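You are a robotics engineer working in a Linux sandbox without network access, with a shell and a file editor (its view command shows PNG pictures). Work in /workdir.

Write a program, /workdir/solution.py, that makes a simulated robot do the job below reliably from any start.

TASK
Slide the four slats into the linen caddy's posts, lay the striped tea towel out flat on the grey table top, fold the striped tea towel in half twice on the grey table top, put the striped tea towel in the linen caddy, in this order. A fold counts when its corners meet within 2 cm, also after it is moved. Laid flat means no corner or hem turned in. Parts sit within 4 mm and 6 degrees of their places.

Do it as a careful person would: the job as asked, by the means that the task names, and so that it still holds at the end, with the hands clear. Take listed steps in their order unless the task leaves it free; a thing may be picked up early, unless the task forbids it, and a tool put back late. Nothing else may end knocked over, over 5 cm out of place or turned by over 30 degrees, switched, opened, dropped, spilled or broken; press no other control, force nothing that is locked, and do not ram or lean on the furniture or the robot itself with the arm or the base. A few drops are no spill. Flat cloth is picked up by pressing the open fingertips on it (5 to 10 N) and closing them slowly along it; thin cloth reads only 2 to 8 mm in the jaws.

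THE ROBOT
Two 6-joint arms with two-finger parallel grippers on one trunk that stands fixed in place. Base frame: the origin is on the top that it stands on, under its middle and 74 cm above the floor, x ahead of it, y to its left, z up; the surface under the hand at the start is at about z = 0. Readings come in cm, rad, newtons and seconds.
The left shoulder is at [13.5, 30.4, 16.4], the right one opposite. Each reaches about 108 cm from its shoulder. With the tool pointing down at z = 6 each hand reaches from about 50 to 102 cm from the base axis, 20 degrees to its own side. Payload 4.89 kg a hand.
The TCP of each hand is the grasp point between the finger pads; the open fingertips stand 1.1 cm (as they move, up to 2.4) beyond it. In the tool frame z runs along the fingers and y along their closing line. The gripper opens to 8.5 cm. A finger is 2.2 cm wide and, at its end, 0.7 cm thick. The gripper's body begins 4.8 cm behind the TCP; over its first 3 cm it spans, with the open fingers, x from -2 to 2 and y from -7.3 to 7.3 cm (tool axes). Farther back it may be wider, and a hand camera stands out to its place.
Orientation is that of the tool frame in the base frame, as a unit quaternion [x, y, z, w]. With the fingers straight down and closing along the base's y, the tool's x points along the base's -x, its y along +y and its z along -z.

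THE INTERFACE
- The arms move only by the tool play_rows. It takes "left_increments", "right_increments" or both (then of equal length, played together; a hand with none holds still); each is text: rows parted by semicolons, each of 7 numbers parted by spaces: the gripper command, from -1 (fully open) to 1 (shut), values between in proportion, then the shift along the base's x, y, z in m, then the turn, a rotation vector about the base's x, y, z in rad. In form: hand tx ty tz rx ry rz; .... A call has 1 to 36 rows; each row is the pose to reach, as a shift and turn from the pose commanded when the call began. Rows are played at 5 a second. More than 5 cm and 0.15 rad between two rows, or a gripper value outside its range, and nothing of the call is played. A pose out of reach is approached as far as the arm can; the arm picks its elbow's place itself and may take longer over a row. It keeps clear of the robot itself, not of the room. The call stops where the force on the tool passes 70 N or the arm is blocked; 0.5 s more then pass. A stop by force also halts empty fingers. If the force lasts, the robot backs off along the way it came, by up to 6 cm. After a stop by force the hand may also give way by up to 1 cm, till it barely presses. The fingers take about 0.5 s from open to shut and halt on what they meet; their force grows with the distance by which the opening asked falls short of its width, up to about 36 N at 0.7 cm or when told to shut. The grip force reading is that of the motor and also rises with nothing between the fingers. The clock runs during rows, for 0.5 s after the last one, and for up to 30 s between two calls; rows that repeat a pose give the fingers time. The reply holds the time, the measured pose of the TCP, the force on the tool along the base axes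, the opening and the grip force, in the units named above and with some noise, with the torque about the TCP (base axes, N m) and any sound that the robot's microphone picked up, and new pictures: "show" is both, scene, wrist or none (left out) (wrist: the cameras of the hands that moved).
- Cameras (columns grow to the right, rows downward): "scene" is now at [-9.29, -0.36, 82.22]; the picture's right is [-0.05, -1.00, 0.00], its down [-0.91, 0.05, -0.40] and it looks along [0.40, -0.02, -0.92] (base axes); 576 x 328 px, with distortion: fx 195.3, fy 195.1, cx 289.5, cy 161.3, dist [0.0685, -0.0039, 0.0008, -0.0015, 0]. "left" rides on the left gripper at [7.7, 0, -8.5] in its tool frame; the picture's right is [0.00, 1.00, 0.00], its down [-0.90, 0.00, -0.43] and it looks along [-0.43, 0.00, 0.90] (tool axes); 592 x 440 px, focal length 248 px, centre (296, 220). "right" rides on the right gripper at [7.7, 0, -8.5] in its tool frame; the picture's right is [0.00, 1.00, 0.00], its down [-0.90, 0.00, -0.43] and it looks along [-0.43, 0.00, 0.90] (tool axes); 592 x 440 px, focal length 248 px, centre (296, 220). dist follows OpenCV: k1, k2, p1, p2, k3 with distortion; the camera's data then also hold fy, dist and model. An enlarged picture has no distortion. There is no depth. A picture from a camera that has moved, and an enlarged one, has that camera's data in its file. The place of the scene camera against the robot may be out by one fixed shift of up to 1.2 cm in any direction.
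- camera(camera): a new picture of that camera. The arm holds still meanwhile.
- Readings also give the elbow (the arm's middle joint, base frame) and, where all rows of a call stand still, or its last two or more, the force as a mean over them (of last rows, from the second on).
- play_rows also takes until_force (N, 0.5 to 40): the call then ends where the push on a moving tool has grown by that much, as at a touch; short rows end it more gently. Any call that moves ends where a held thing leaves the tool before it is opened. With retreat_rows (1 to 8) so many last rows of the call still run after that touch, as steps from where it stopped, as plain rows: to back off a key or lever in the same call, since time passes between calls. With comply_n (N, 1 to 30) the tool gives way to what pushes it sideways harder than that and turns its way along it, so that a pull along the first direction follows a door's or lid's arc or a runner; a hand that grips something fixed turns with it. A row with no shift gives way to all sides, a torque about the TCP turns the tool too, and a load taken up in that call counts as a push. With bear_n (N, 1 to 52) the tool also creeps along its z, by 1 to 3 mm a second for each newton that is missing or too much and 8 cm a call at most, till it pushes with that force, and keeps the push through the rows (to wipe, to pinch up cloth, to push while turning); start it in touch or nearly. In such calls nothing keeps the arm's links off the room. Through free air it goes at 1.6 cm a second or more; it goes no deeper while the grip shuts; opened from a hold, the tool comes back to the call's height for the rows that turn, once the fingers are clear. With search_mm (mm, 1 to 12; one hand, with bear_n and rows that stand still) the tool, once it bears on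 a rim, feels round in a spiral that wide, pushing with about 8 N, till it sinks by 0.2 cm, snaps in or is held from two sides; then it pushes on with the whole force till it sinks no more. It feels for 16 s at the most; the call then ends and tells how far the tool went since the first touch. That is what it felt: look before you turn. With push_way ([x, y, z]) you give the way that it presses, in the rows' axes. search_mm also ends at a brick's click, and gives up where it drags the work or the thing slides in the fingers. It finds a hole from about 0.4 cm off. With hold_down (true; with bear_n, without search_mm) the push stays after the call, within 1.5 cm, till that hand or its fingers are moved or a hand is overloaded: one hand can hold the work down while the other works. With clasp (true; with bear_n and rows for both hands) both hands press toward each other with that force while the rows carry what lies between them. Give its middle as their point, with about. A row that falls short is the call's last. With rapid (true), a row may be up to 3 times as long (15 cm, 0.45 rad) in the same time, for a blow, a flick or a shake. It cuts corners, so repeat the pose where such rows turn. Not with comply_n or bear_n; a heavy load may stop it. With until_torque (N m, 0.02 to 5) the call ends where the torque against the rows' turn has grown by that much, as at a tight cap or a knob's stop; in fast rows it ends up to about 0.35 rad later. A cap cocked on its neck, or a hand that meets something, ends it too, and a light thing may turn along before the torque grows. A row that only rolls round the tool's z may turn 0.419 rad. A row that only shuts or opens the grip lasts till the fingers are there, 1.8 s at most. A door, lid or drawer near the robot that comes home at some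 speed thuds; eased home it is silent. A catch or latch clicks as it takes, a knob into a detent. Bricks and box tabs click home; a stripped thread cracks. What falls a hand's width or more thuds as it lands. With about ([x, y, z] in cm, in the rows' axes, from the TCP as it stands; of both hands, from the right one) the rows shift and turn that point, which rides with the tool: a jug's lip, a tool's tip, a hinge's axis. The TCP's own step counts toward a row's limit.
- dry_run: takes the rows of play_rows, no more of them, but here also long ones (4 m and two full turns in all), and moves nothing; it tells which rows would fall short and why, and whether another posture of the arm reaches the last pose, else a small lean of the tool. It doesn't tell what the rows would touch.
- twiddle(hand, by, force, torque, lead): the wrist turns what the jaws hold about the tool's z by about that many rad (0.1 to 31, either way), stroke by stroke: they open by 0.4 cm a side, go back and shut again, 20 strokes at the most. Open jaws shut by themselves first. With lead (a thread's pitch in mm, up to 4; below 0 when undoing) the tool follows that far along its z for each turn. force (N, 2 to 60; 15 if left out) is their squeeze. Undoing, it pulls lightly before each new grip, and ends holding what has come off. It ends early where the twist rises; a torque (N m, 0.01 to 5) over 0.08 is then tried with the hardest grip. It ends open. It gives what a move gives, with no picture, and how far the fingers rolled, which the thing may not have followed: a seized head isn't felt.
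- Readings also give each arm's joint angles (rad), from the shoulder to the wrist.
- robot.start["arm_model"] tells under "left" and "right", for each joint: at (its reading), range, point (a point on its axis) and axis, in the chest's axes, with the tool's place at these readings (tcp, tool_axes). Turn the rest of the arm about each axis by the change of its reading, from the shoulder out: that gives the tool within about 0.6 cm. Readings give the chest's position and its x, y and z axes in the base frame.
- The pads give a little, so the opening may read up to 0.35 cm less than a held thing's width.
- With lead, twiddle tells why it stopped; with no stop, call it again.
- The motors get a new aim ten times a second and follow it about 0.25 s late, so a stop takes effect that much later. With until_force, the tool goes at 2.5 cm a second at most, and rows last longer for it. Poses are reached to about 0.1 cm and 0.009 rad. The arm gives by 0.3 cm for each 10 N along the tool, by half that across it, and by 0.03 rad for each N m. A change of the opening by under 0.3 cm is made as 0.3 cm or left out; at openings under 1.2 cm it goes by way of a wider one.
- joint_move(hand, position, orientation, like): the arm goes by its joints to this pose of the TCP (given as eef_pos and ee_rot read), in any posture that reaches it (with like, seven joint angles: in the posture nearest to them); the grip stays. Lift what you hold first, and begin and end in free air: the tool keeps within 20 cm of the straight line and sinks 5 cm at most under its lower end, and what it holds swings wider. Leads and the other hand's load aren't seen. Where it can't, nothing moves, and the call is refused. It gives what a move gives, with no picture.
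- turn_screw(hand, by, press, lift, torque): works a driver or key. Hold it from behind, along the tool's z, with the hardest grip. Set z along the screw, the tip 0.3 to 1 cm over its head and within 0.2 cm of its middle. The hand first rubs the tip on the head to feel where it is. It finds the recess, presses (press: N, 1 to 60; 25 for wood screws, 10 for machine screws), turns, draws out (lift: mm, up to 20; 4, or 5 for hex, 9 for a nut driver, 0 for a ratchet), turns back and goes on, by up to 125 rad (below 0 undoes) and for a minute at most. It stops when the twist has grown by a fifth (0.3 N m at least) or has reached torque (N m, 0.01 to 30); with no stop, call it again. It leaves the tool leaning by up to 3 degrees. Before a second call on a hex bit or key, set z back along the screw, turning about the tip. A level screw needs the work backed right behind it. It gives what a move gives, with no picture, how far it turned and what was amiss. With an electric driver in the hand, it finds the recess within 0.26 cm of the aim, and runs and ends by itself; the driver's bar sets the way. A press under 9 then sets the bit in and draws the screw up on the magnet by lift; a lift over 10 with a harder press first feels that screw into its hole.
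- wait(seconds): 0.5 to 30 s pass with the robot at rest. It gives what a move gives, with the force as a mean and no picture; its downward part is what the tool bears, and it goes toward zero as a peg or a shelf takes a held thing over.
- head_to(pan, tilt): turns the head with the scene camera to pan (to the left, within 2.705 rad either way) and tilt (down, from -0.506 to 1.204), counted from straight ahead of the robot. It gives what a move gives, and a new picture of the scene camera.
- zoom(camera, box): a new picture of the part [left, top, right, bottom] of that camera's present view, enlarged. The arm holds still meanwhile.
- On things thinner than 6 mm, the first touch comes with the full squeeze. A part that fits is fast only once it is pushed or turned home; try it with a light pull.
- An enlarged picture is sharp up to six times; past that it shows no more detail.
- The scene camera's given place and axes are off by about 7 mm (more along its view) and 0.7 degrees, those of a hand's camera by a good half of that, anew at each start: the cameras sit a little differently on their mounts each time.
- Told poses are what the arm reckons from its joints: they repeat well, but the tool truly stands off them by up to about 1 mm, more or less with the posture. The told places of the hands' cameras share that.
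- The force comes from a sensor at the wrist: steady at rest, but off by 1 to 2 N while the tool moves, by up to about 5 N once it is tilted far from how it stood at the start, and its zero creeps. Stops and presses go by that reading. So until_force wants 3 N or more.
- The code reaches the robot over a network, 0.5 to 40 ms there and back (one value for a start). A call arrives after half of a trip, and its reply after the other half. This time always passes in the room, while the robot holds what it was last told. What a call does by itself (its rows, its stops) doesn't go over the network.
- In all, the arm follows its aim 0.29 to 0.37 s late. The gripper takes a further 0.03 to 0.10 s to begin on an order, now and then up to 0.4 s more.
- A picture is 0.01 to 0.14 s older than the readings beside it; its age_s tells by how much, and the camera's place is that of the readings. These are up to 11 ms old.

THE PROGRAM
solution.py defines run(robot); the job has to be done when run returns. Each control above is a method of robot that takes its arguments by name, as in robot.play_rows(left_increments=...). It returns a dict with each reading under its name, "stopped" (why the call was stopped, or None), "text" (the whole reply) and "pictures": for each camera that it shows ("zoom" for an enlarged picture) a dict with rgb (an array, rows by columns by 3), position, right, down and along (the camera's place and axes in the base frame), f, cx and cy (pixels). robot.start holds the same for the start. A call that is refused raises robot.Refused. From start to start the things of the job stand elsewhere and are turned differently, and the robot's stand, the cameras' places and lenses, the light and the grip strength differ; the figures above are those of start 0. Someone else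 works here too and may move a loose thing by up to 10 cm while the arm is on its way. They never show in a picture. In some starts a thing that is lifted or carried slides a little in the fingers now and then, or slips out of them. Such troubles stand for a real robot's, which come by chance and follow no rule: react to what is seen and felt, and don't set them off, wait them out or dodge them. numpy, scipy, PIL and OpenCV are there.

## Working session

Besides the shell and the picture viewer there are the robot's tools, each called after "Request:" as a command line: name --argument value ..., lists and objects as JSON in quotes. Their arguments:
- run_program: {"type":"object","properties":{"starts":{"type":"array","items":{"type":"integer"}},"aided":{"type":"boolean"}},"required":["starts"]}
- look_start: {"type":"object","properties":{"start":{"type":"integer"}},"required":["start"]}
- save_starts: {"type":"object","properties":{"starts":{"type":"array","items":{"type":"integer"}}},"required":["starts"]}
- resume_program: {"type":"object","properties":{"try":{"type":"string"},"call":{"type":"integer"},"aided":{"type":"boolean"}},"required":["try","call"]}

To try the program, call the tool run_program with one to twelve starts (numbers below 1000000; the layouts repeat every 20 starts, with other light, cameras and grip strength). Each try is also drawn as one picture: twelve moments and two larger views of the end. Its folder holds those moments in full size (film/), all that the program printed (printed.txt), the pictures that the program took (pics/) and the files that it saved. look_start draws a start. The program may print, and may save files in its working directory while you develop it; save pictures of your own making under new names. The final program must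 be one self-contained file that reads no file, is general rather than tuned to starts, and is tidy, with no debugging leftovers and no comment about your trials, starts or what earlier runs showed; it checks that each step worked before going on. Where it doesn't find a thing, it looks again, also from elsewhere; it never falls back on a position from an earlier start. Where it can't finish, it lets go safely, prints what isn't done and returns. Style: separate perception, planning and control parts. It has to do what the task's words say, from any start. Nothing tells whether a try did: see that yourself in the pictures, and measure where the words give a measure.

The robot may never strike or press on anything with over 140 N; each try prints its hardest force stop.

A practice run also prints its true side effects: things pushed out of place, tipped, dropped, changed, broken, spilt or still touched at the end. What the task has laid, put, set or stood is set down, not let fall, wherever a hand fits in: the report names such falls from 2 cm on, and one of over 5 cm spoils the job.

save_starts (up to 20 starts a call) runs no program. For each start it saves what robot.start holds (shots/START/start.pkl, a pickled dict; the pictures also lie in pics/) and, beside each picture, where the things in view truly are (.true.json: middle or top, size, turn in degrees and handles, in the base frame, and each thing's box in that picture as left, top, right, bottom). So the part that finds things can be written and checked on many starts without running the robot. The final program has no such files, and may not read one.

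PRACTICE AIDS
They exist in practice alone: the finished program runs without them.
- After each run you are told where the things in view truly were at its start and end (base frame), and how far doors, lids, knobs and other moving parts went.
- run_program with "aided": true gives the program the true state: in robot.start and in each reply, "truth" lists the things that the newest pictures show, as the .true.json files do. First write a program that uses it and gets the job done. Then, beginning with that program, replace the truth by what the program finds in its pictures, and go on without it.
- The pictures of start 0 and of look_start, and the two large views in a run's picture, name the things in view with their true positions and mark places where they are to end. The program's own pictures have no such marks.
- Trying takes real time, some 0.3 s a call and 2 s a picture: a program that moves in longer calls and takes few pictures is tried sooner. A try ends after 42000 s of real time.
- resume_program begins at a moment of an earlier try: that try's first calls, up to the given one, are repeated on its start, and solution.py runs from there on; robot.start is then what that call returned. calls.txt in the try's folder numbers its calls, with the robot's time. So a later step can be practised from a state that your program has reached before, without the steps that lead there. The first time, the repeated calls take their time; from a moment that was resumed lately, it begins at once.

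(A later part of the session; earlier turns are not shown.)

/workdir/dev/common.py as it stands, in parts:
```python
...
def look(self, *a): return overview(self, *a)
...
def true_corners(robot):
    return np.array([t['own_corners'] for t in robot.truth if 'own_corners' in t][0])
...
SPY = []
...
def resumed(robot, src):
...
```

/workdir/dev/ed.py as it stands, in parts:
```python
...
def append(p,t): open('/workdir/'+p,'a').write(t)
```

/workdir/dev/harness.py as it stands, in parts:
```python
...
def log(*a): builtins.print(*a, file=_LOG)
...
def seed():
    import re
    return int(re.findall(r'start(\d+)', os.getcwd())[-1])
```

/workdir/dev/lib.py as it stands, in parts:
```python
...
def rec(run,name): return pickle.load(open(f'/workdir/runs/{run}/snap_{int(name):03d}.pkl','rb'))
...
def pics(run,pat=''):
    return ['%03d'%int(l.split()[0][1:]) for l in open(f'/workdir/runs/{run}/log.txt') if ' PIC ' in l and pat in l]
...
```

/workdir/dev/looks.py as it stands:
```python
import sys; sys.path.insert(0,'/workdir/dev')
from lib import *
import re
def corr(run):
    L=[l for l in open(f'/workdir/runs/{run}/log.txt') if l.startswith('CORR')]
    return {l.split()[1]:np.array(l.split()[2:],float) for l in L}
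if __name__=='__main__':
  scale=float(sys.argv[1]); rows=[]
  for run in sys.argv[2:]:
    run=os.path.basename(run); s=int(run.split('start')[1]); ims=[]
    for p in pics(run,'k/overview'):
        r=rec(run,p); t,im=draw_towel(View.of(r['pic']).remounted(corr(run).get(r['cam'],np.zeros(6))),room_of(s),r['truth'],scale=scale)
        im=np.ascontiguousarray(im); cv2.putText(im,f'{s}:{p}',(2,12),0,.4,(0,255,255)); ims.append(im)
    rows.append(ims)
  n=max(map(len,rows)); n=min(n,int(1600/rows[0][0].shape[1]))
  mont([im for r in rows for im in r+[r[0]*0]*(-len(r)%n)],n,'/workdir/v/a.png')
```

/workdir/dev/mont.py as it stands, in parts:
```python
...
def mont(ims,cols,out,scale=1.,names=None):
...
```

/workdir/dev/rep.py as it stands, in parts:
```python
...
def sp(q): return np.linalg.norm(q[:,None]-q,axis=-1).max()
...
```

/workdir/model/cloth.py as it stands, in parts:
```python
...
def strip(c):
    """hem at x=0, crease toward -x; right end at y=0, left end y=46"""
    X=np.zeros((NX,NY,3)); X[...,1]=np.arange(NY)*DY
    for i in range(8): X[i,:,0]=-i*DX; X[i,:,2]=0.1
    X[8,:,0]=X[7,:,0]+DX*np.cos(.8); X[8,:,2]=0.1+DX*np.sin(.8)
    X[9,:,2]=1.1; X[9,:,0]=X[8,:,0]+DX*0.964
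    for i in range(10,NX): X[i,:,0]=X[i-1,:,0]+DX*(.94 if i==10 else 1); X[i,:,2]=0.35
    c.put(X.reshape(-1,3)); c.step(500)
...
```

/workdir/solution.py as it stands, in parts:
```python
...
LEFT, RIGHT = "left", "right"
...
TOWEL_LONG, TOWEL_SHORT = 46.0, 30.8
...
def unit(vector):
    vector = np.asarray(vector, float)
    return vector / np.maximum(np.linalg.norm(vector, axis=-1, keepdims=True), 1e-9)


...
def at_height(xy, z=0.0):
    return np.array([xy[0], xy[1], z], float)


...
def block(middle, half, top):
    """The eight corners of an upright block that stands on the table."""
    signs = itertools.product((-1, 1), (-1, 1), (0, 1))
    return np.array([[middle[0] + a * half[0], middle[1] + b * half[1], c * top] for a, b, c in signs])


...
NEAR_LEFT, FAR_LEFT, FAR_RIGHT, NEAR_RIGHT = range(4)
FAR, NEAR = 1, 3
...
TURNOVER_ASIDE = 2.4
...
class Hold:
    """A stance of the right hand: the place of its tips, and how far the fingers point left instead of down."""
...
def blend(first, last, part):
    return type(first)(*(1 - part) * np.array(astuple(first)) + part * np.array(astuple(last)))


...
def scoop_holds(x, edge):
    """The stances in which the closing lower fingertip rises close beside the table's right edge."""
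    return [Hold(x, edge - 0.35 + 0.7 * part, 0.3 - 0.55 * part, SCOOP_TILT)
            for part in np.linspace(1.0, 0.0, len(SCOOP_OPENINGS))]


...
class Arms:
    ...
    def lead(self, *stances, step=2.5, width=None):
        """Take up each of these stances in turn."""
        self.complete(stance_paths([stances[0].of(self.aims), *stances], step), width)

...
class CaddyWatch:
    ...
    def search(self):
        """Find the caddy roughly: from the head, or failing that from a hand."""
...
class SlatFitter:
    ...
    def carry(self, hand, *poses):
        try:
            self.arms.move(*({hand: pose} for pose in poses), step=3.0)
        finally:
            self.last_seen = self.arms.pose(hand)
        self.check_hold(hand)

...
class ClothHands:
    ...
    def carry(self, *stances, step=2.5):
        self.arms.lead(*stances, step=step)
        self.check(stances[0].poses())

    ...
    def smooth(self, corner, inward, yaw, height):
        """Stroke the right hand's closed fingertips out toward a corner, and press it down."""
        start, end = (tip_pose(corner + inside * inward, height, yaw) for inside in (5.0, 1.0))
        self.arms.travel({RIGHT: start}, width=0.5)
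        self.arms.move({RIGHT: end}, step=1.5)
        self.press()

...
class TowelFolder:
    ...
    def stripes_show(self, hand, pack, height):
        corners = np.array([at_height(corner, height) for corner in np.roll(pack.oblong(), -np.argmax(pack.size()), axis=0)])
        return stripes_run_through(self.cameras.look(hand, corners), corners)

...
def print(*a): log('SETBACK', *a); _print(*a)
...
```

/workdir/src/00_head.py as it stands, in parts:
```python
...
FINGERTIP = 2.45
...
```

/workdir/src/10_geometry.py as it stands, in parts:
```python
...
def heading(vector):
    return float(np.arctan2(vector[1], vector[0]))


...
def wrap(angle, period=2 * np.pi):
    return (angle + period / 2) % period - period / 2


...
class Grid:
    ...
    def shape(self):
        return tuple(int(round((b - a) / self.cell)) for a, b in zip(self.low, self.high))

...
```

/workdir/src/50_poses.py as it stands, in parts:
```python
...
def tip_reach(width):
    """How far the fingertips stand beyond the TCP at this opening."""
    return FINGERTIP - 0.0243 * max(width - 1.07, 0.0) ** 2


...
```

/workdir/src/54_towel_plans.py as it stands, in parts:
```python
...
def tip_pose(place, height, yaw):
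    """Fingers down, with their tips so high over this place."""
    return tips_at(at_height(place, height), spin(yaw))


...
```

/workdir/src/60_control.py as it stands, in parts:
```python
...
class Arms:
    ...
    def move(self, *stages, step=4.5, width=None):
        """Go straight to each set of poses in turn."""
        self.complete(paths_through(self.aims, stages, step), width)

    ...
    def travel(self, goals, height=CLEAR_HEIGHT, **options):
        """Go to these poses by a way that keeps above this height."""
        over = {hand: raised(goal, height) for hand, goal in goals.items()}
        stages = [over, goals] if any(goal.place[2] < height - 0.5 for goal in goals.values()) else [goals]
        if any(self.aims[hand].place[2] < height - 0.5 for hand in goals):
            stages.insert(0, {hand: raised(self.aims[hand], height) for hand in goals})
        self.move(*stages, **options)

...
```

```bash
cd /workdir && cat > dev/zbase.py <<'EOF'
import re, ast
def source_state(robot, src):
    """strip size and corners as the source run saw them before this moment"""
    clock = robot.start['clock']; T = []
    for l in open('/workdir/runs/%s_start%d/log.txt' % (src, seed())):
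        m = re.match(r'#\d+ t=([\d.]+)', l)
        if m and float(m.group(1)) > clock + 0.3: break
        if l.startswith('TOWEL'):
            T.append((np.array(re.search(r'size \[([^\]]*)\]', l).group(1).split(), float), np.array(ast.literal_eval(re.search(r'oblong (\[\[.*?\]\])', l).group(1)))))
    return T[-2][0], T[-1][1]
def scene_peek(tag):
    log('PEEK', tag); e = SPY[2]
    SPY[1].look('scene', np.r_[block((e[0] - 9, e[1] - 22), (12, 26), 0), block((e[0] - 9, e[1] - 22), (12, 20), 0) + [0, 0, 18]])
def turn_over(robot, src, arch, peeks=(), aside=TURNOVER_ASIDE, last=None, step=2.2):
    arms, cams, watch, f = resumed(robot, src); hands = f.hands; edge = f.room.right
    size, corners = source_state(robot, src); SPY.append(corners[FAR_LEFT])
    arms.widths[RIGHT] = 0.0
    overhang = 2.0 + np.clip(size[FAR] - TOWEL_LONG, 0.4, 1.4)
    hold = scoop_holds(corners[FAR_RIGHT][0] - aside, edge)[-1]; depth = hold.y - (edge - overhang)
    laid = Hold(corners[FAR_LEFT][0] - aside, corners[FAR_LEFT][1] - depth - 0.1, 1.6, -1.05)
    if last: laid = replace(laid, **last)
    holds = [Hold(blend(hold, laid, a[0]).x - a[1], blend(hold, laid, a[0]).y, *a[2:]) for a in arch] + [laid]
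    log('TEST', dict(arch=arch)); k = 0
    for p in list(peeks) + [len(holds) - 1]:
        hands.carry(*holds[k:p + 1], step=step); k = p + 1
        if peeks: scene_peek(p)
    arms.lead(replace(laid, z=laid.z + 0.6), width=1.4)
    arms.lead(replace(laid, y=laid.y + depth + 2.0, z=laid.z + 0.6), step=1.0)
    arms.lead(replace(laid, y=laid.y + depth + 3.0, z=10.0, tilt=-0.5), step=4.0)
    hands.smooth(corners[FAR_LEFT], unit([-1.0, -1.0]), -np.pi / 4, 1.2)
    pack = f.look([RIGHT]); ok = f.stripes_show(RIGHT, pack, 1.0); c = true_corners(SPY[0])
    print('RESULT stripes', ok, 'spread %.1f' % np.linalg.norm(c[:, None] - c, axis=-1).max(), (c - at_height(corners[FAR_LEFT])).round(1).tolist(), pack.size())
    return arms, cams, watch, f, pack, corners
NOW = [(0.2, 0.0, 10.0, 0.6), (0.5, 2.3, 17.0, 0.0), (0.68, 6.0, 13.0, -0.6), (0.8, 7.0, 8.0, -1.0), (0.91, 2.3, 4.5, -1.05), (0.97, 0.0, 3.2, -1.05)]
EOF
cat > dev/z1.py <<'EOF'
def go(robot):
    turn_over(robot, '075', [(0.1, 0.0, 5.2, 0.95)] + NOW[:1] + [(0.35, 1.15, 13.5, 0.3)] + NOW[1:], peeks=range(8))
EOF
cat > zb.sh <<'EOF'
#!/bin/bash
cd /workdir; cat src/*.py dev/harness.py dev/common.py dev/zbase.py dev/$1.py > solution.py; python3 -m py_compile solution.py && wc -l solution.py
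EOF
chmod +x zb.sh; ./zb.sh z1; ls runs | tail -3
```

```text
2202 solution.py
075_start199
075_start200
075_start201
```

Request:
resume_program --try "075_start195" --call 269 --aided true

```text
start 195: the program ran to its end; ended at 530 s after 33 calls; force stops 0; side effects: none; picture: runs/076_start195/film.png
truly, at the start (base frame, cm): linen caddy middle [45.5, 7.5, 3.2], turned 90.0 degrees; long green slat middle [43.8, 22.6, 3.3], turned -179.0 degrees; short green slat middle [43.7, 26.0, 3.3], turned -179.0 degrees; short green slat middle [43.6, 29.4, 3.3], turned -179.0 degrees; long green slat middle [43.6, 32.8, 3.3], turned -179.0 degrees; striped tea towel middle [44.3, -27.4, 2.1], its own corners [[32.4, -29.8, 0.1], [35.9, -20.3, 0.1], [41.0, -20.1, 0.1], [53.1, -34.0, 0.1]], 21% lying open; grey table top top [27.0, -11.0, 0.0], turned 90.0 degrees; linen caddy top [45.5, 7.5, 0.8], turned 90.0 degrees; slat rack middle [43.7, 27.7, 1.1], turned 91.0 degrees
truly, at the end (base frame, cm): linen caddy middle [45.3, 7.4, 3.2], turned 90.0 degrees; long green slat middle [45.4, 18.3, 3.3], turned 180.0 degrees; short green slat middle [31.4, 7.5, 3.3], turned -90.0 degrees; short green slat middle [59.2, 7.5, 3.3], turned -90.0 degrees; long green slat middle [45.4, -3.5, 3.3], turned 180.0 degrees; striped tea towel middle [57.6, -38.3, 0.7], its own corners [[64.7, -26.3, 1.1], [65.6, -27.6, 0.5], [64.7, -27.9, 0.2], [64.6, -28.3, 0.1]], 26% lying open; grey table top top [27.0, -11.0, 0.0], turned 90.0 degrees; linen caddy top [45.3, 7.4, 0.8], turned 90.0 degrees; slat rack middle [43.7, 27.6, 1.1], turned 91.0 degrees
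RESULT stripes False spread 2.2 [[0.0, 0.3, 1.1], [0.9, -1.0, 0.5], [0.0, -1.3, 0.2], [-0.1, -1.7, 0.1]] [15.84 23.52 16.08 22.4 ]
```

```bash
cd /workdir/dev && cat > t60.py <<'EOF'
import sys; sys.path.insert(0,'/workdir/dev')
from looks import *
ims=[];names=[]
for pre in sys.argv[2:]:
  for run in sorted(glob.glob('/workdir/runs/'+pre+'*')):
    b=os.path.basename(run)
    for p in pics(b,'scene_peek'):
        im=rec(b,p)['pic']['rgb'][...,::-1]; s=380/im.shape[1]
        ims.append(cv2.resize(im,None,fx=s,fy=s,interpolation=cv2.INTER_AREA)); names.append(b[:3]+':'+p)
mont(ims,int(sys.argv[1]),'/workdir/v/a.png',1,names)
EOF
python3 t60.py 5 076
```

```text
(no output)
```

View /workdir/v/a.png

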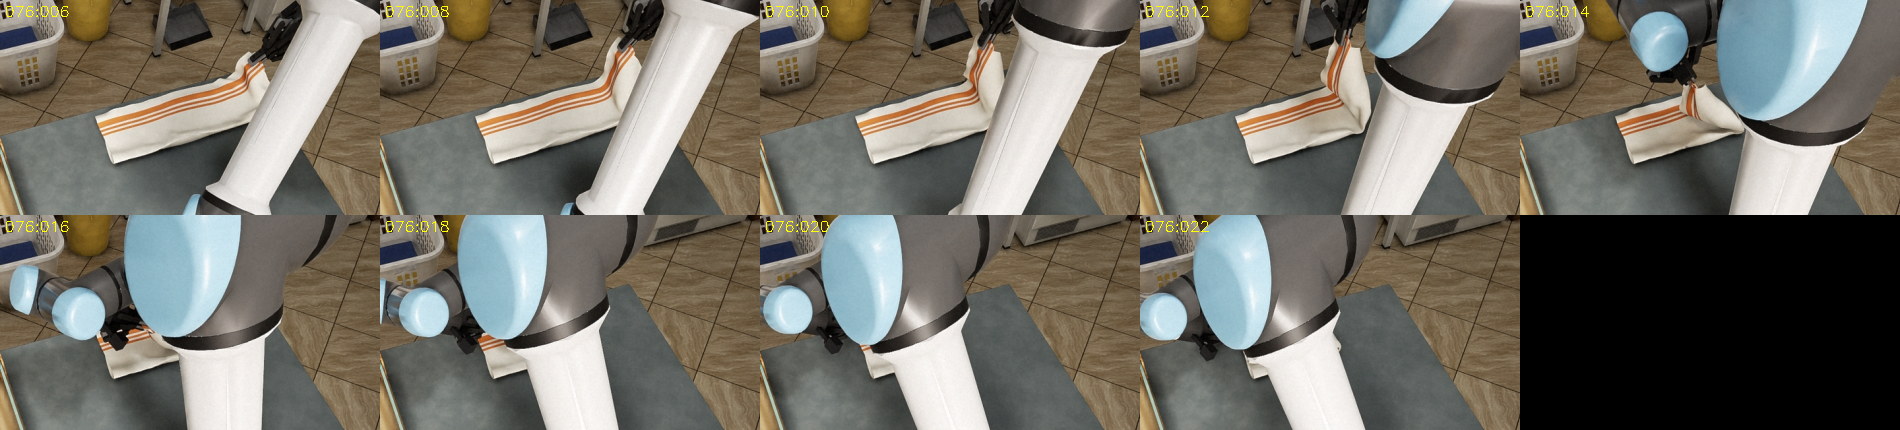

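```bash
cd /workdir && python3 - <<'EOF'
s=open('dev/zbase.py').read()
a=s.index('def scene_peek'); b=s.index('def turn_over')
s=s[:a]+'''def scene_peek(tag):
    log('PEEK', tag); SPY[0].camera(camera=RIGHT)
'''+s[b:]
open('dev/zbase.py','w').write(s)
EOF
cat > dev/z1.py <<'EOF'
def go(robot):
    V = {77: [(0.1, 0.0, 5.2, 0.95)] + NOW[:1] + [(0.35, 1.15, 13.5, 0.3)] + NOW[1:],
         78: [(0.1, 0.0, 5.2, 0.95, -0.2), (0.2, 0.0, 10.0, 0.6, -0.5), (0.35, 1.15, 14.5, 0.3, -0.7), (0.5, 2.3, 18.0, 0.0, -0.7), (0.68, 6.0, 13.0, -0.6, -0.4), (0.8, 7.0, 8.0, -1.0, 0.0)] + NOW[-2:]}
    turn_over(robot, '075', V[N], peeks=range(8))
EOF
./zb.sh z1
```

```text
2203 solution.py
```

Request:
resume_program --try "075_start195" --call 269 --aided true

```text
start 195: the program ran to its end; ended at 530 s after 33 calls; force stops 0; side effects: none; picture: runs/077_start195/film.png
truly, at the start (base frame, cm): linen caddy middle [45.5, 7.5, 3.2], turned 90.0 degrees; long green slat middle [43.8, 22.6, 3.3], turned -179.0 degrees; short green slat middle [43.7, 26.0, 3.3], turned -179.0 degrees; short green slat middle [43.6, 29.4, 3.3], turned -179.0 degrees; long green slat middle [43.6, 32.8, 3.3], turned -179.0 degrees; striped tea towel middle [44.3, -27.4, 2.1], its own corners [[32.4, -29.8, 0.1], [35.9, -20.3, 0.1], [41.0, -20.1, 0.1], [53.1, -34.0, 0.1]], 21% lying open; grey table top top [27.0, -11.0, 0.0], turned 90.0 degrees; linen caddy top [45.5, 7.5, 0.8], turned 90.0 degrees; slat rack middle [43.7, 27.7, 1.1], turned 91.0 degrees
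truly, at the end (base frame, cm): linen caddy middle [45.3, 7.4, 3.2], turned 90.0 degrees; long green slat middle [45.4, 18.3, 3.3], turned 180.0 degrees; short green slat middle [31.4, 7.5, 3.3], turned -90.0 degrees; short green slat middle [59.2, 7.5, 3.3], turned -90.0 degrees; long green slat middle [45.4, -3.5, 3.3], turned 180.0 degrees; striped tea towel middle [57.6, -38.3, 0.7], its own corners [[64.7, -26.2, 1.1], [65.6, -27.6, 0.5], [64.7, -27.9, 0.2], [64.6, -28.3, 0.1]], 26% lying open; grey table top top [27.0, -11.0, 0.0], turned 90.0 degrees; linen caddy top [45.3, 7.4, 0.8], turned 90.0 degrees; slat rack middle [43.7, 27.6, 1.1], turned 91.0 degrees
RESULT stripes False spread 2.3 [[0.0, 0.4, 1.1], [0.9, -1.0, 0.5], [0.0, -1.3, 0.2], [-0.1, -1.7, 0.1]] [15.79 23.58 16.06 22.5 ]
```

Request:
resume_program --try "075_start195" --call 269 --aided true

```text
start 195: the program ran to its end; ended at 531 s after 33 calls; force stops 0; side effects: none; picture: runs/078_start195/film.png
truly, at the start (base frame, cm): linen caddy middle [45.5, 7.5, 3.2], turned 90.0 degrees; long green slat middle [43.8, 22.6, 3.3], turned -179.0 degrees; short green slat middle [43.7, 26.0, 3.3], turned -179.0 degrees; short green slat middle [43.6, 29.4, 3.3], turned -179.0 degrees; long green slat middle [43.6, 32.8, 3.3], turned -179.0 degrees; striped tea towel middle [44.3, -27.4, 2.1], its own corners [[32.4, -29.8, 0.1], [35.9, -20.3, 0.1], [41.0, -20.1, 0.1], [53.1, -34.0, 0.1]], 21% lying open; grey table top top [27.0, -11.0, 0.0], turned 90.0 degrees; linen caddy top [45.5, 7.5, 0.8], turned 90.0 degrees; slat rack middle [43.7, 27.7, 1.1], turned 91.0 degrees
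truly, at the end (base frame, cm): linen caddy middle [45.3, 7.4, 3.2], turned 90.0 degrees; long green slat middle [45.4, 18.3, 3.3], turned 180.0 degrees; short green slat middle [31.4, 7.5, 3.3], turned -90.0 degrees; short green slat middle [59.2, 7.5, 3.3], turned -90.0 degrees; long green slat middle [45.4, -3.5, 3.3], turned 180.0 degrees; striped tea towel middle [57.6, -38.3, 0.7], its own corners [[64.7, -26.2, 1.0], [65.6, -27.7, 0.5], [64.7, -27.9, 0.2], [64.6, -28.3, 0.1]], 26% lying open; grey table top top [27.0, -11.0, 0.0], turned 90.0 degrees; linen caddy top [45.3, 7.4, 0.8], turned 90.0 degrees; slat rack middle [43.7, 27.6, 1.1], turned 91.0 degrees
RESULT stripes False spread 2.3 [[0.0, 0.4, 1.0], [0.9, -1.1, 0.5], [0.0, -1.3, 0.2], [-0.1, -1.7, 0.1]] [15.8  23.53 16.06 22.49]
```

```bash
cd /workdir/dev && sed -i 's/s=380/s=300/' t60.py && python3 t60.py 6 077 078
```

```text
(no output)
```

View /workdir/v/a.png

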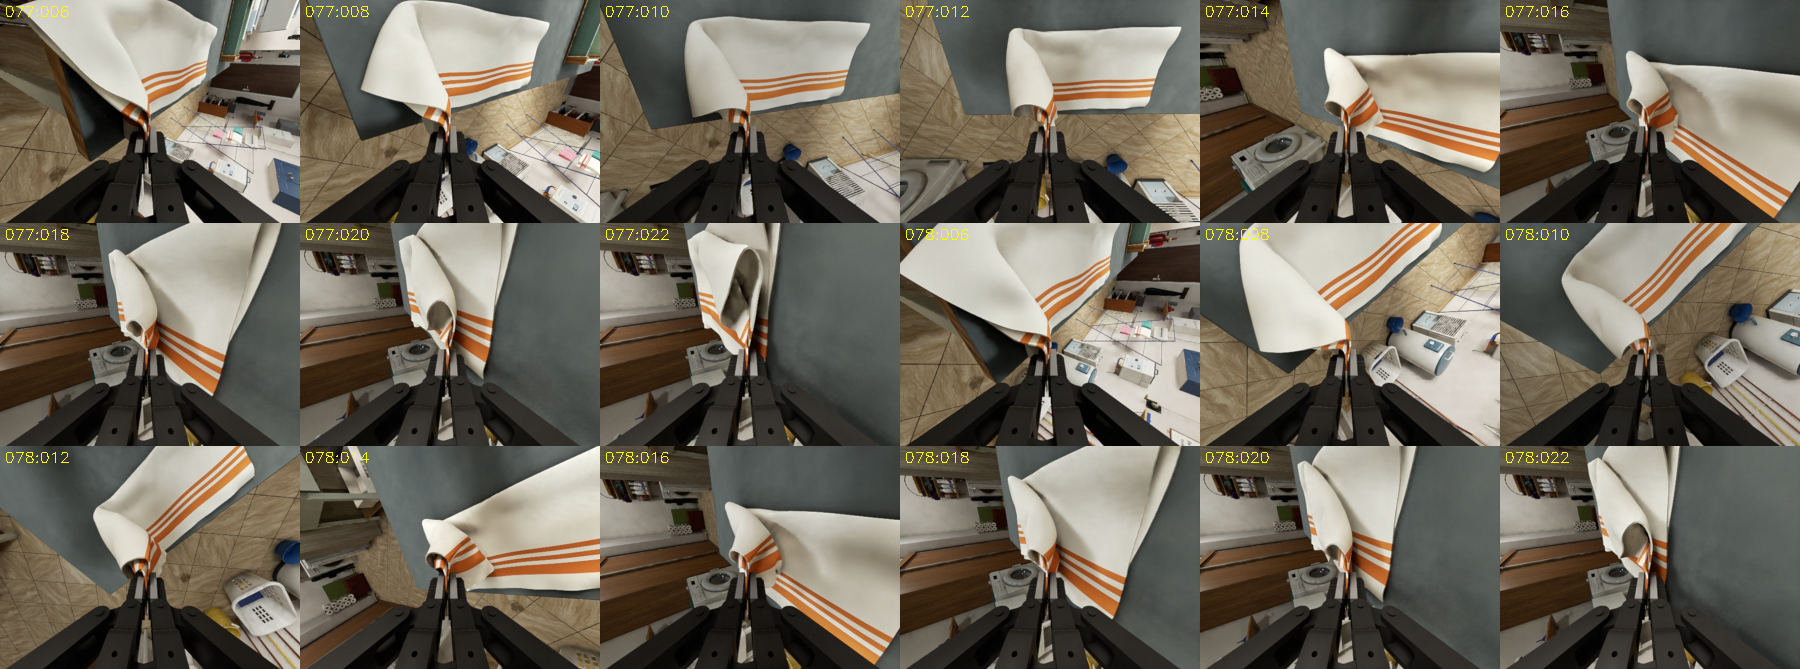

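```bash
cd /workdir/dev && cat > t61.py <<'EOF'
import sys,glob,re,ast,numpy as np
from rep import sp,f
for pre in sys.argv[1:]:
  for run in sorted(glob.glob('/workdir/runs/'+pre+'*')):
    prev=None;c=None;ob=None
    for l in open(run+'/log.txt'):
        m=re.search(r'^#(\d+) PIC .*?(\(\[\[.*\))$',l.strip())
        if m and 'fold_across/look' in l: prev,c=c,np.array(ast.literal_eval(m.group(2))[0]); n=m.group(1)
        if l.startswith('TOWEL'): pob,ob=ob,np.array(ast.literal_eval(re.search(r'oblong (\[\[.*?\]\])',l).group(1)))
        if l.startswith('STAGE fold2'):
            lo=np.argsort(-prev[:,1])[:2]; up=np.argsort(-prev[:,1])[2:]; lo=lo[np.argsort(prev[lo,2])]; up=up[np.argsort(-prev[up,0]*0-c[up,2])]
            print(run[-12:],n,'face',lo[0]%2,'sp %.1f'%sp(c),'lower before',f(prev[lo,:2].mean(0)[None].repeat(1,0).tolist()[0]-np.r_[pob[1]]if 0 else np.r_[prev[lo,:2].mean(0)-pob[1],0]),'moved',f(c[lo].mean(0)-prev[lo].mean(0)),'upper',f(c[up]-np.r_[pob[1],0]))
EOF
python3 t61.py 073 075
cd /workdir; cat > dev/z1.py <<'EOF'
def go(robot):
    V = {79: [(0.12, 0.0, 5.0, 0.6), (0.25, 0.0, 7.0, 0.0), (0.4, 0.0, 7.5, -0.6), (0.6, 0.0, 7.5, -1.0), (0.8, 0.0, 6.5, -1.05), (0.91, 0.0, 4.5, -1.05), (0.97, 0.0, 3.2, -1.05)],
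         80: [(0.2, 0.0, 10.0, 0.6), (0.45, 6.0, 16.0, 0.0), (0.6, 13.0, 12.0, -0.6), (0.72, 13.0, 7.0, -1.0), (0.8, 8.0, 5.5, -1.05), (0.91, 2.3, 4.5, -1.05), (0.97, 0.0, 3.2, -1.05)],
         81: [(0.2, 0.0, 10.0, 0.6, 0.4), (0.5, 2.3, 17.0, 0.0, 0.8), (0.68, 6.0, 13.0, -0.6, 0.8), (0.8, 7.0, 8.0, -1.0, 0.4), (0.86, 4.6, 6.0, -1.05, 0.2)] + NOW[-2:]}
    turn_over(robot, '075', V[N], peeks=range(1, 6))
EOF
./zb.sh z1
```

```text
073_start172 254 face 0 sp 1.0 lower before (-0.0 -0.2 0.0) moved (0.0 0.0 -0.0) upper (-0.7 -0.6 0.6) (-0.4 -0.5 0.4)
073_start172 433 face 0 sp 1.4 lower before (-0.1 -0.6 0.0) moved (0.1 -0.9 0.0) upper (-0.3 -0.8 0.3) (-0.9 -0.6 0.3)
073_start173 254 face 0 sp 1.2 lower before (0.0 -0.2 0.0) moved (0.0 -0.6 -0.1) upper (0.0 0.1 0.6) (0.1 0.3 0.4)
073_start174 252 face 0 sp 1.0 lower before (-0.8 -0.8 0.0) moved (0.4 0.6 -0.3) upper (-0.4 -0.4 1.1) (-0.2 -0.3 0.9)
073_start176 274 face 0 sp 0.5 lower before (-0.2 -0.4 0.0) moved (0.0 0.0 -0.1) upper (-0.6 -0.5 0.6) (-0.5 -0.1 0.5)
073_start176 454 face 0 sp 0.8 lower before (-0.3 -0.6 0.0) moved (0.0 -0.0 0.0) upper (-0.5 -0.1 0.5) (-0.5 -0.2 0.4)
073_start177 254 face 0 sp 1.4 lower before (-0.3 -0.3 0.0) moved (0.2 -0.6 -0.4) upper (0.4 0.2 0.6) (-0.3 0.2 0.4)
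073_start178 284 face 1 sp 1.9 lower before (-0.2 -0.1 0.0) moved (0.2 -1.2 0.0) upper (0.1 0.3 1.1) (-0.8 0.1 0.4)
073_start179 298 face 0 sp 0.6 lower before (-0.3 -0.1 0.0) moved (0.1 -0.1 -0.1) upper (-0.5 -0.2 0.7) (-0.3 -0.1 0.5)
073_start180 260 face 0 sp 1.0 lower before (-0.2 -0.2 0.0) moved (0.1 0.1 -0.1) upper (-0.7 -0.8 0.6) (-0.5 -0.5 0.4)
073_start180 438 face 0 sp 0.8 lower before (-0.3 -0.4 0.0) moved (0.1 -0.3 -0.1) upper (-0.7 -0.6 0.4) (-0.2 -0.9 0.3)
073_start187 261 face 0 sp 0.6 lower before (-0.4 -0.0 0.0) moved (0.3 -0.3 -0.2) upper (0.0 -0.1 0.7) (0.1 -0.1 0.5)
075_start190 264 face 0 sp 1.6 lower before (-0.2 -0.2 0.0) moved (0.1 -0.8 -0.0) upper (0.2 0.5 0.3) (-0.4 0.0 0.2)
075_start191 364 face 1 sp 1.7 lower before (-0.5 -0.1 0.0) moved (-0.0 -1.0 -0.4) upper (0.3 0.0 1.0) (-0.3 -0.1 0.5)
075_start193 253 face 0 sp 1.1 lower before (-0.2 -0.1 0.0) moved (0.0 -0.6 -0.1) upper (0.0 -0.1 0.6) (0.2 0.2 0.5)
075_start194 252 face 0 sp 0.6 lower before (-0.2 -0.2 0.0) moved (0.0 -0.1 -0.0) upper (-0.4 -0.3 0.7) (-0.4 0.0 0.5)
075_start195 281 face 1 sp 2.4 lower before (-0.2 -0.3 0.0) moved (0.2 -1.2 0.0) upper (-0.2 0.5 1.1) (0.8 -1.0 0.5)
075_start196 343 face 1 sp 1.5 lower before (-0.8 -0.5 0.0) moved (0.1 -0.3 -0.7) upper (0.0 0.1 0.8) (0.0 -0.3 0.5)
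075_start197 245 face 0 sp 2.0 lower before (-0.2 -1.0 0.0) moved (0.3 0.2 -0.1) upper (-0.8 -0.6 0.6) (-0.7 0.1 0.5)
075_start198 384 face 1 sp 2.2 lower before (-0.2 0.1 0.0) moved (0.3 -1.4 -0.1) upper (0.0 0.5 0.8) (-0.8 0.5 0.1)
075_start198 520 face 1 sp 2.1 lower before (-1.4 -0.3 0.0) moved (0.5 -0.4 -1.3) upper (0.6 0.0 1.2) (-0.1 -0.4 0.5)
075_start199 255 face 0 sp 0.7 lower before (-0.4 -0.2 0.0) moved (-0.1 -0.2 -0.2) upper (-0.5 -0.1 0.7) (-0.3 -0.1 0.5)
075_start201 524 face 1 sp 1.0 lower before (-0.1 -0.4 0.0) moved (-0.0 -0.1 -0.1) upper (0.0 -0.3 0.6) (-0.4 -1.2 0.5)
2204 solution.py
```

Request:
resume_program --try "075_start195" --call 269 --aided true

```text
start 195: the program ran to its end; ended at 527 s after 27 calls; force stops 0; side effects: none; picture: runs/079_start195/film.png
truly, at the start (base frame, cm): linen caddy middle [45.5, 7.5, 3.2], turned 90.0 degrees; long green slat middle [43.8, 22.6, 3.3], turned -179.0 degrees; short green slat middle [43.7, 26.0, 3.3], turned -179.0 degrees; short green slat middle [43.6, 29.4, 3.3], turned -179.0 degrees; long green slat middle [43.6, 32.8, 3.3], turned -179.0 degrees; striped tea towel middle [44.3, -27.4, 2.1], its own corners [[32.4, -29.8, 0.1], [35.9, -20.3, 0.1], [41.0, -20.1, 0.1], [53.1, -34.0, 0.1]], 21% lying open; grey table top top [27.0, -11.0, 0.0], turned 90.0 degrees; linen caddy top [45.5, 7.5, 0.8], turned 90.0 degrees; slat rack middle [43.7, 27.7, 1.1], turned 91.0 degrees
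truly, at the end (base frame, cm): linen caddy middle [45.3, 7.4, 3.2], turned 90.0 degrees; long green slat middle [45.4, 18.3, 3.3], turned 180.0 degrees; short green slat middle [31.4, 7.5, 3.3], turned -90.0 degrees; short green slat middle [59.2, 7.5, 3.3], turned -90.0 degrees; long green slat middle [45.4, -3.5, 3.3], turned 180.0 degrees; striped tea towel middle [57.7, -38.3, 0.6], its own corners [[64.4, -25.9, 1.0], [65.5, -27.3, 0.4], [64.7, -27.8, 0.2], [64.6, -28.3, 0.1]], 26% lying open; grey table top top [27.0, -11.0, 0.0], turned 90.0 degrees; linen caddy top [45.3, 7.4, 0.8], turned 90.0 degrees; slat rack middle [43.7, 27.6, 1.1], turned 91.0 degrees
RESULT stripes False spread 2.6 [[-0.3, 0.7, 1.0], [0.8, -0.7, 0.4], [0.0, -1.2, 0.2], [-0.1, -1.7, 0.1]] [15.67 23.83 15.98 22.45]
```

Request:
resume_program --try "075_start195" --call 269 --aided true

```text
start 195: the program ran to its end; ended at 527 s after 27 calls; force stops 0; side effects: none; picture: runs/080_start195/film.png
truly, at the start (base frame, cm): linen caddy middle [45.5, 7.5, 3.2], turned 90.0 degrees; long green slat middle [43.8, 22.6, 3.3], turned -179.0 degrees; short green slat middle [43.7, 26.0, 3.3], turned -179.0 degrees; short green slat middle [43.6, 29.4, 3.3], turned -179.0 degrees; long green slat middle [43.6, 32.8, 3.3], turned -179.0 degrees; striped tea towel middle [44.3, -27.4, 2.1], its own corners [[32.4, -29.8, 0.1], [35.9, -20.3, 0.1], [41.0, -20.1, 0.1], [53.1, -34.0, 0.1]], 21% lying open; grey table top top [27.0, -11.0, 0.0], turned 90.0 degrees; linen caddy top [45.5, 7.5, 0.8], turned 90.0 degrees; slat rack middle [43.7, 27.7, 1.1], turned 91.0 degrees
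truly, at the end (base frame, cm): linen caddy middle [45.3, 7.4, 3.2], turned 90.0 degrees; long green slat middle [45.4, 18.3, 3.3], turned 180.0 degrees; short green slat middle [31.4, 7.5, 3.3], turned -90.0 degrees; short green slat middle [59.2, 7.5, 3.3], turned -90.0 degrees; long green slat middle [45.4, -3.5, 3.3], turned 180.0 degrees; striped tea towel middle [57.6, -38.3, 0.7], its own corners [[64.7, -26.3, 0.9], [65.5, -27.7, 0.5], [64.7, -27.9, 0.2], [64.6, -28.3, 0.1]], 26% lying open; grey table top top [27.0, -11.0, 0.0], turned 90.0 degrees; linen caddy top [45.3, 7.4, 0.8], turned 90.0 degrees; slat rack middle [43.7, 27.6, 1.1], turned 91.0 degrees
RESULT stripes False spread 2.2 [[0.0, 0.3, 0.9], [0.8, -1.1, 0.5], [0.0, -1.3, 0.2], [-0.1, -1.7, 0.1]] [15.68 22.91 15.91 22.62]
```

Request:
resume_program --try "075_start195" --call 269 --aided true

```text
start 195: the program ran to its end; ended at 528 s after 27 calls; force stops 0; side effects: none; picture: runs/081_start195/film.png
truly, at the start (base frame, cm): linen caddy middle [45.5, 7.5, 3.2], turned 90.0 degrees; long green slat middle [43.8, 22.6, 3.3], turned -179.0 degrees; short green slat middle [43.7, 26.0, 3.3], turned -179.0 degrees; short green slat middle [43.6, 29.4, 3.3], turned -179.0 degrees; long green slat middle [43.6, 32.8, 3.3], turned -179.0 degrees; striped tea towel middle [44.3, -27.4, 2.1], its own corners [[32.4, -29.8, 0.1], [35.9, -20.3, 0.1], [41.0, -20.1, 0.1], [53.1, -34.0, 0.1]], 21% lying open; grey table top top [27.0, -11.0, 0.0], turned 90.0 degrees; linen caddy top [45.5, 7.5, 0.8], turned 90.0 degrees; slat rack middle [43.7, 27.7, 1.1], turned 91.0 degrees
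truly, at the end (base frame, cm): linen caddy middle [45.3, 7.4, 3.2], turned 90.0 degrees; long green slat middle [45.4, 18.3, 3.3], turned 180.0 degrees; short green slat middle [31.4, 7.5, 3.3], turned -90.0 degrees; short green slat middle [59.2, 7.5, 3.3], turned -90.0 degrees; long green slat middle [45.4, -3.5, 3.3], turned 180.0 degrees; striped tea towel middle [57.7, -38.3, 0.7], its own corners [[64.5, -26.0, 1.1], [65.5, -27.4, 0.5], [64.7, -27.9, 0.2], [64.6, -28.3, 0.1]], 26% lying open; grey table top top [27.0, -11.0, 0.0], turned 90.0 degrees; linen caddy top [45.3, 7.4, 0.8], turned 90.0 degrees; slat rack middle [43.7, 27.6, 1.1], turned 91.0 degrees
RESULT stripes False spread 2.5 [[-0.2, 0.6, 1.1], [0.8, -0.8, 0.5], [0.0, -1.3, 0.2], [-0.1, -1.7, 0.1]] [15.73 23.55 15.96 22.59]
```

```bash
cd /workdir/dev && cat > t60.py <<'EOF'
import sys; sys.path.insert(0,'/workdir/dev')
from looks import *
ims=[];names=[]
for pre in sys.argv[2:]:
  for run in sorted(glob.glob('/workdir/runs/'+pre+'*')):
    b=os.path.basename(run)
    for p in pics(b,'scene_peek'):
        im=rec(b,p)['pic']['rgb'][:330,100:500,::-1]
        ims.append(cv2.resize(im,(230,190),interpolation=cv2.INTER_AREA)); names.append(b[:3]+':'+p)
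    for p in pics(b,'stripes_show'):
        ims.append(cv2.resize(rec(b,p)['pic']['rgb'][...,::-1],(230,190),interpolation=cv2.INTER_AREA)); names.append(b[:3]+':'+p)
mont(ims,int(sys.argv[1]),'/workdir/v/a.png',1,names)
EOF
python3 t60.py 7 079 080 081
```

```text
(no output)
```

View /workdir/v/a.png

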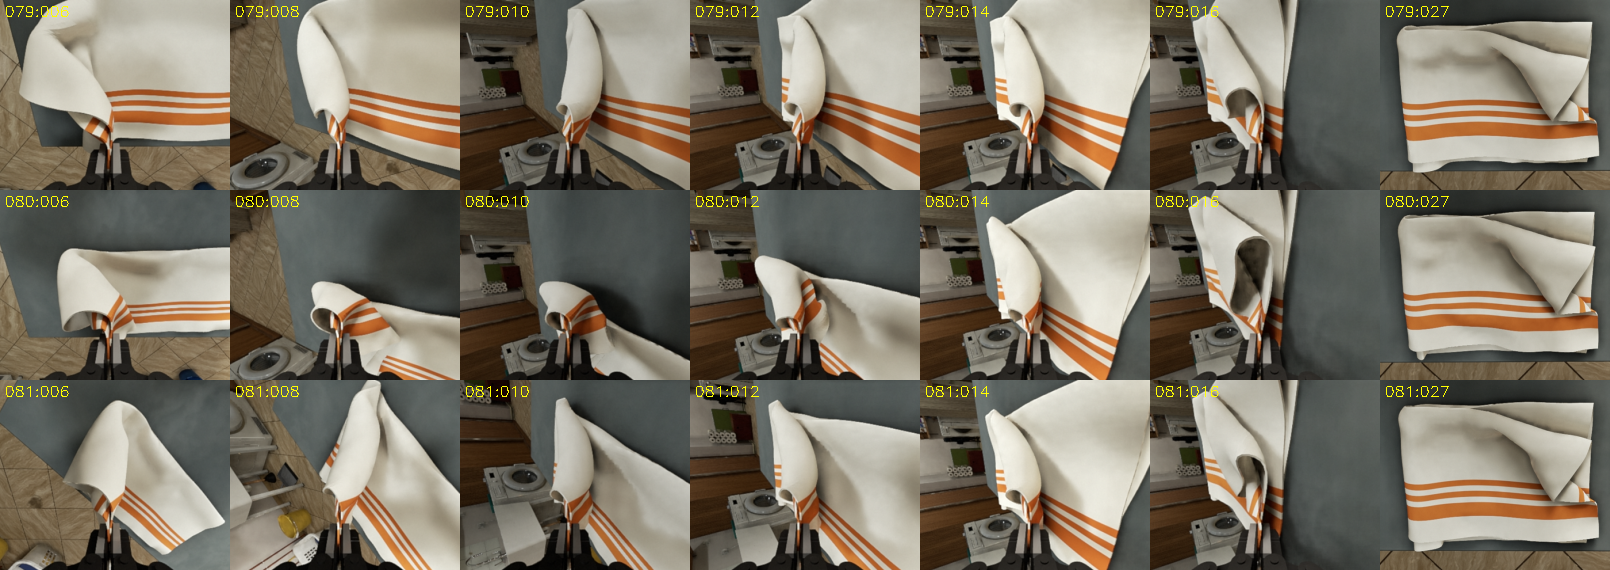

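```bash
cd /workdir && grep PIC runs/079_start195/log.txt | cut -c1-200 | head -5; cat > dev/z1.py <<'EOF'
def go(robot):
    V = {82: [(0.2, 0.0, 10.0, 0.6), (0.5, 2.3, 17.0, 0.0, 0.0, -0.3), (0.68, 6.0, 14.0, -0.8, 0.0, -0.9), (0.8, 7.0, 10.0, -1.05, 0.0, -1.1), (0.86, 4.6, 7.0, -1.05, 0.0, -0.5)] + NOW[-2:],
         83: [(0.1, 0.0, 5.0, 0.7, 0.0, 0.4), (0.2, 0.0, 10.0, 0.2, 0.0, 0.7), (0.45, 0.0, 16.0, -0.5, 0.0, 0.7), (0.68, 4.0, 13.0, -0.9, 0.0, 0.4), (0.8, 7.0, 8.0, -1.0)] + NOW[-2:],
         84: NOW}
    arms, cams, watch, f, pack, corners = turn_over(robot, '075', V[N], peeks=range(1, 6) if N < 84 else ())
    if N == 84:
        c = corners[FAR_LEFT]; way = unit([-0.86, 0.51]); yaw = wrap(heading(way), np.pi); w = 3.0
        a, b = c + [-1.5, -10.0], c + [-15.5, -1.7]
        low = lambda p, z: tip_pose(p, z + tip_reach(w) - FINGERTIP, yaw)
        arms.travel({RIGHT: low(a, 1.0)}, width=w); scene_peek(0)
        for t, z in ((0.25, 1.0), (0.5, 1.0), (0.75, 1.0), (1.0, 1.0)):
            arms.move({RIGHT: low(a + t * (b - a), z)}, step=1.5); scene_peek(t)
        pack = f.look([RIGHT]); ok = f.stripes_show(RIGHT, pack, 1.0); c = true_corners(SPY[0])
        print('RESULT stripes', ok, 'spread %.1f' % np.linalg.norm(c[:, None] - c, axis=-1).max(), (c - at_height(corners[FAR_LEFT])).round(1).tolist(), pack.size())
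EOF
./zb.sh z1
```

```text
#2 PIC left go/turn_over/resumed/begin/prepared ([[65.1, -73.5, 0.8], [66.2, -72.5, 0.6], [64.7, -27.9, 0.2], [64.6, -28.3, 0.1]], 0.51, 1.9)
#3 PIC right go/turn_over/resumed/begin/prepared ([[65.1, -73.5, 0.8], [66.2, -72.5, 0.6], [64.7, -27.9, 0.2], [64.6, -28.3, 0.1]], 0.51, 1.9)
#4 PIC scene go/turn_over/resumed/begin/prepared ([[65.1, -73.5, 0.8], [66.2, -72.5, 0.6], [64.7, -27.9, 0.2], [64.6, -28.3, 0.1]], 0.51, 1.9)
#6 PIC right go/turn_over/scene_peek ([[65.0, -60.8, 9.4], [66.0, -60.7, 8.1], [64.7, -27.9, 0.2], [64.6, -28.3, 0.1]], 0.43, 9.5)
#8 PIC right go/turn_over/scene_peek ([[64.9, -52.9, 9.6], [65.9, -53.6, 8.4], [64.7, -27.9, 0.2], [64.6, -28.3, 0.1]], 0.38, 9.7)
2213 solution.py
```

Request:
resume_program --try "075_start195" --call 269 --aided true

```text
start 195: the program ran to its end; ended at 531 s after 27 calls; force stops 0; side effects: none; picture: runs/082_start195/film.png
truly, at the start (base frame, cm): linen caddy middle [45.5, 7.5, 3.2], turned 90.0 degrees; long green slat middle [43.8, 22.6, 3.3], turned -179.0 degrees; short green slat middle [43.7, 26.0, 3.3], turned -179.0 degrees; short green slat middle [43.6, 29.4, 3.3], turned -179.0 degrees; long green slat middle [43.6, 32.8, 3.3], turned -179.0 degrees; striped tea towel middle [44.3, -27.4, 2.1], its own corners [[32.4, -29.8, 0.1], [35.9, -20.3, 0.1], [41.0, -20.1, 0.1], [53.1, -34.0, 0.1]], 21% lying open; grey table top top [27.0, -11.0, 0.0], turned 90.0 degrees; linen caddy top [45.5, 7.5, 0.8], turned 90.0 degrees; slat rack middle [43.7, 27.7, 1.1], turned 91.0 degrees
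truly, at the end (base frame, cm): linen caddy middle [45.3, 7.4, 3.2], turned 90.0 degrees; long green slat middle [45.4, 18.3, 3.3], turned 180.0 degrees; short green slat middle [31.4, 7.5, 3.3], turned -90.0 degrees; short green slat middle [59.2, 7.5, 3.3], turned -90.0 degrees; long green slat middle [45.4, -3.5, 3.3], turned 180.0 degrees; striped tea towel middle [57.7, -38.3, 0.6], its own corners [[64.5, -26.0, 1.1], [65.4, -27.3, 0.4], [64.7, -27.9, 0.2], [64.6, -28.3, 0.1]], 26% lying open; grey table top top [27.0, -11.0, 0.0], turned 90.0 degrees; linen caddy top [45.3, 7.4, 0.8], turned 90.0 degrees; slat rack middle [43.7, 27.6, 1.1], turned 91.0 degrees
RESULT stripes False spread 2.5 [[-0.2, 0.6, 1.1], [0.7, -0.7, 0.4], [0.0, -1.3, 0.2], [-0.1, -1.7, 0.1]] [15.7  23.59 15.92 22.61]
```

Request:
resume_program --try "075_start195" --call 269 --aided true

```text
start 195: the program ran to its end; ended at 529 s after 27 calls; force stops 0; side effects: none; picture: runs/083_start195/film.png
truly, at the start (base frame, cm): linen caddy middle [45.5, 7.5, 3.2], turned 90.0 degrees; long green slat middle [43.8, 22.6, 3.3], turned -179.0 degrees; short green slat middle [43.7, 26.0, 3.3], turned -179.0 degrees; short green slat middle [43.6, 29.4, 3.3], turned -179.0 degrees; long green slat middle [43.6, 32.8, 3.3], turned -179.0 degrees; striped tea towel middle [44.3, -27.4, 2.1], its own corners [[32.4, -29.8, 0.1], [35.9, -20.3, 0.1], [41.0, -20.1, 0.1], [53.1, -34.0, 0.1]], 21% lying open; grey table top top [27.0, -11.0, 0.0], turned 90.0 degrees; linen caddy top [45.5, 7.5, 0.8], turned 90.0 degrees; slat rack middle [43.7, 27.7, 1.1], turned 91.0 degrees
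truly, at the end (base frame, cm): linen caddy middle [45.3, 7.4, 3.2], turned 90.0 degrees; long green slat middle [45.4, 18.3, 3.3], turned 180.0 degrees; short green slat middle [31.4, 7.5, 3.3], turned -90.0 degrees; short green slat middle [59.2, 7.5, 3.3], turned -90.0 degrees; long green slat middle [45.4, -3.5, 3.3], turned 180.0 degrees; striped tea towel middle [58.0, -38.6, 0.7], its own corners [[64.4, -26.2, 1.2], [65.3, -27.4, 0.5], [64.7, -27.9, 0.2], [64.6, -28.3, 0.1]], 26% lying open; grey table top top [27.0, -11.0, 0.0], turned 90.0 degrees; linen caddy top [45.3, 7.4, 0.8], turned 90.0 degrees; slat rack middle [43.7, 27.6, 1.1], turned 91.0 degrees
RESULT stripes False spread 2.4 [[-0.3, 0.4, 1.2], [0.6, -0.8, 0.5], [0.0, -1.3, 0.2], [-0.1, -1.7, 0.1]] [15.58 23.39 16.35 22.63]
```

Request:
resume_program --try "075_start195" --call 269 --aided true

```text
start 195: the program ran to its end; ended at 538 s after 31 calls; force stops 0; side effects: none; picture: runs/084_start195/film.png
truly, at the start (base frame, cm): linen caddy middle [45.5, 7.5, 3.2], turned 90.0 degrees; long green slat middle [43.8, 22.6, 3.3], turned -179.0 degrees; short green slat middle [43.7, 26.0, 3.3], turned -179.0 degrees; short green slat middle [43.6, 29.4, 3.3], turned -179.0 degrees; long green slat middle [43.6, 32.8, 3.3], turned -179.0 degrees; striped tea towel middle [44.3, -27.4, 2.1], its own corners [[32.4, -29.8, 0.1], [35.9, -20.3, 0.1], [41.0, -20.1, 0.1], [53.1, -34.0, 0.1]], 21% lying open; grey table top top [27.0, -11.0, 0.0], turned 90.0 degrees; linen caddy top [45.5, 7.5, 0.8], turned 90.0 degrees; slat rack middle [43.7, 27.7, 1.1], turned 91.0 degrees
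truly, at the end (base frame, cm): linen caddy middle [45.3, 7.4, 3.2], turned 90.0 degrees; long green slat middle [45.4, 18.3, 3.3], turned 180.0 degrees; short green slat middle [31.4, 7.5, 3.3], turned -90.0 degrees; short green slat middle [59.2, 7.5, 3.3], turned -90.0 degrees; long green slat middle [45.4, -3.5, 3.3], turned 180.0 degrees; striped tea towel middle [48.0, -32.3, 0.8], its own corners [[50.5, -18.8, 0.3], [52.4, -20.8, 0.4], [52.3, -20.7, 0.2], [52.3, -21.1, 0.1]], 26% lying open; grey table top top [27.0, -11.0, 0.0], turned 90.0 degrees; linen caddy top [45.3, 7.4, 0.8], turned 90.0 degrees; slat rack middle [43.7, 27.6, 1.1], turned 91.0 degrees
RESULT stripes False spread 2.3 [[0.0, 0.4, 1.1], [0.9, -1.0, 0.5], [0.0, -1.3, 0.2], [-0.1, -1.7, 0.1]] [15.78 23.31 16.05 22.65]
RESULT stripes False spread 2.9 [[-14.2, 7.8, 0.3], [-12.3, 5.8, 0.4], [-12.4, 5.9, 0.2], [-12.4, 5.5, 0.1]] [14.63 21.95 16.71 22.12]
```

```bash
cd /workdir/dev && python3 t60.py 7 082 083 084
```

```text
(no output)
```

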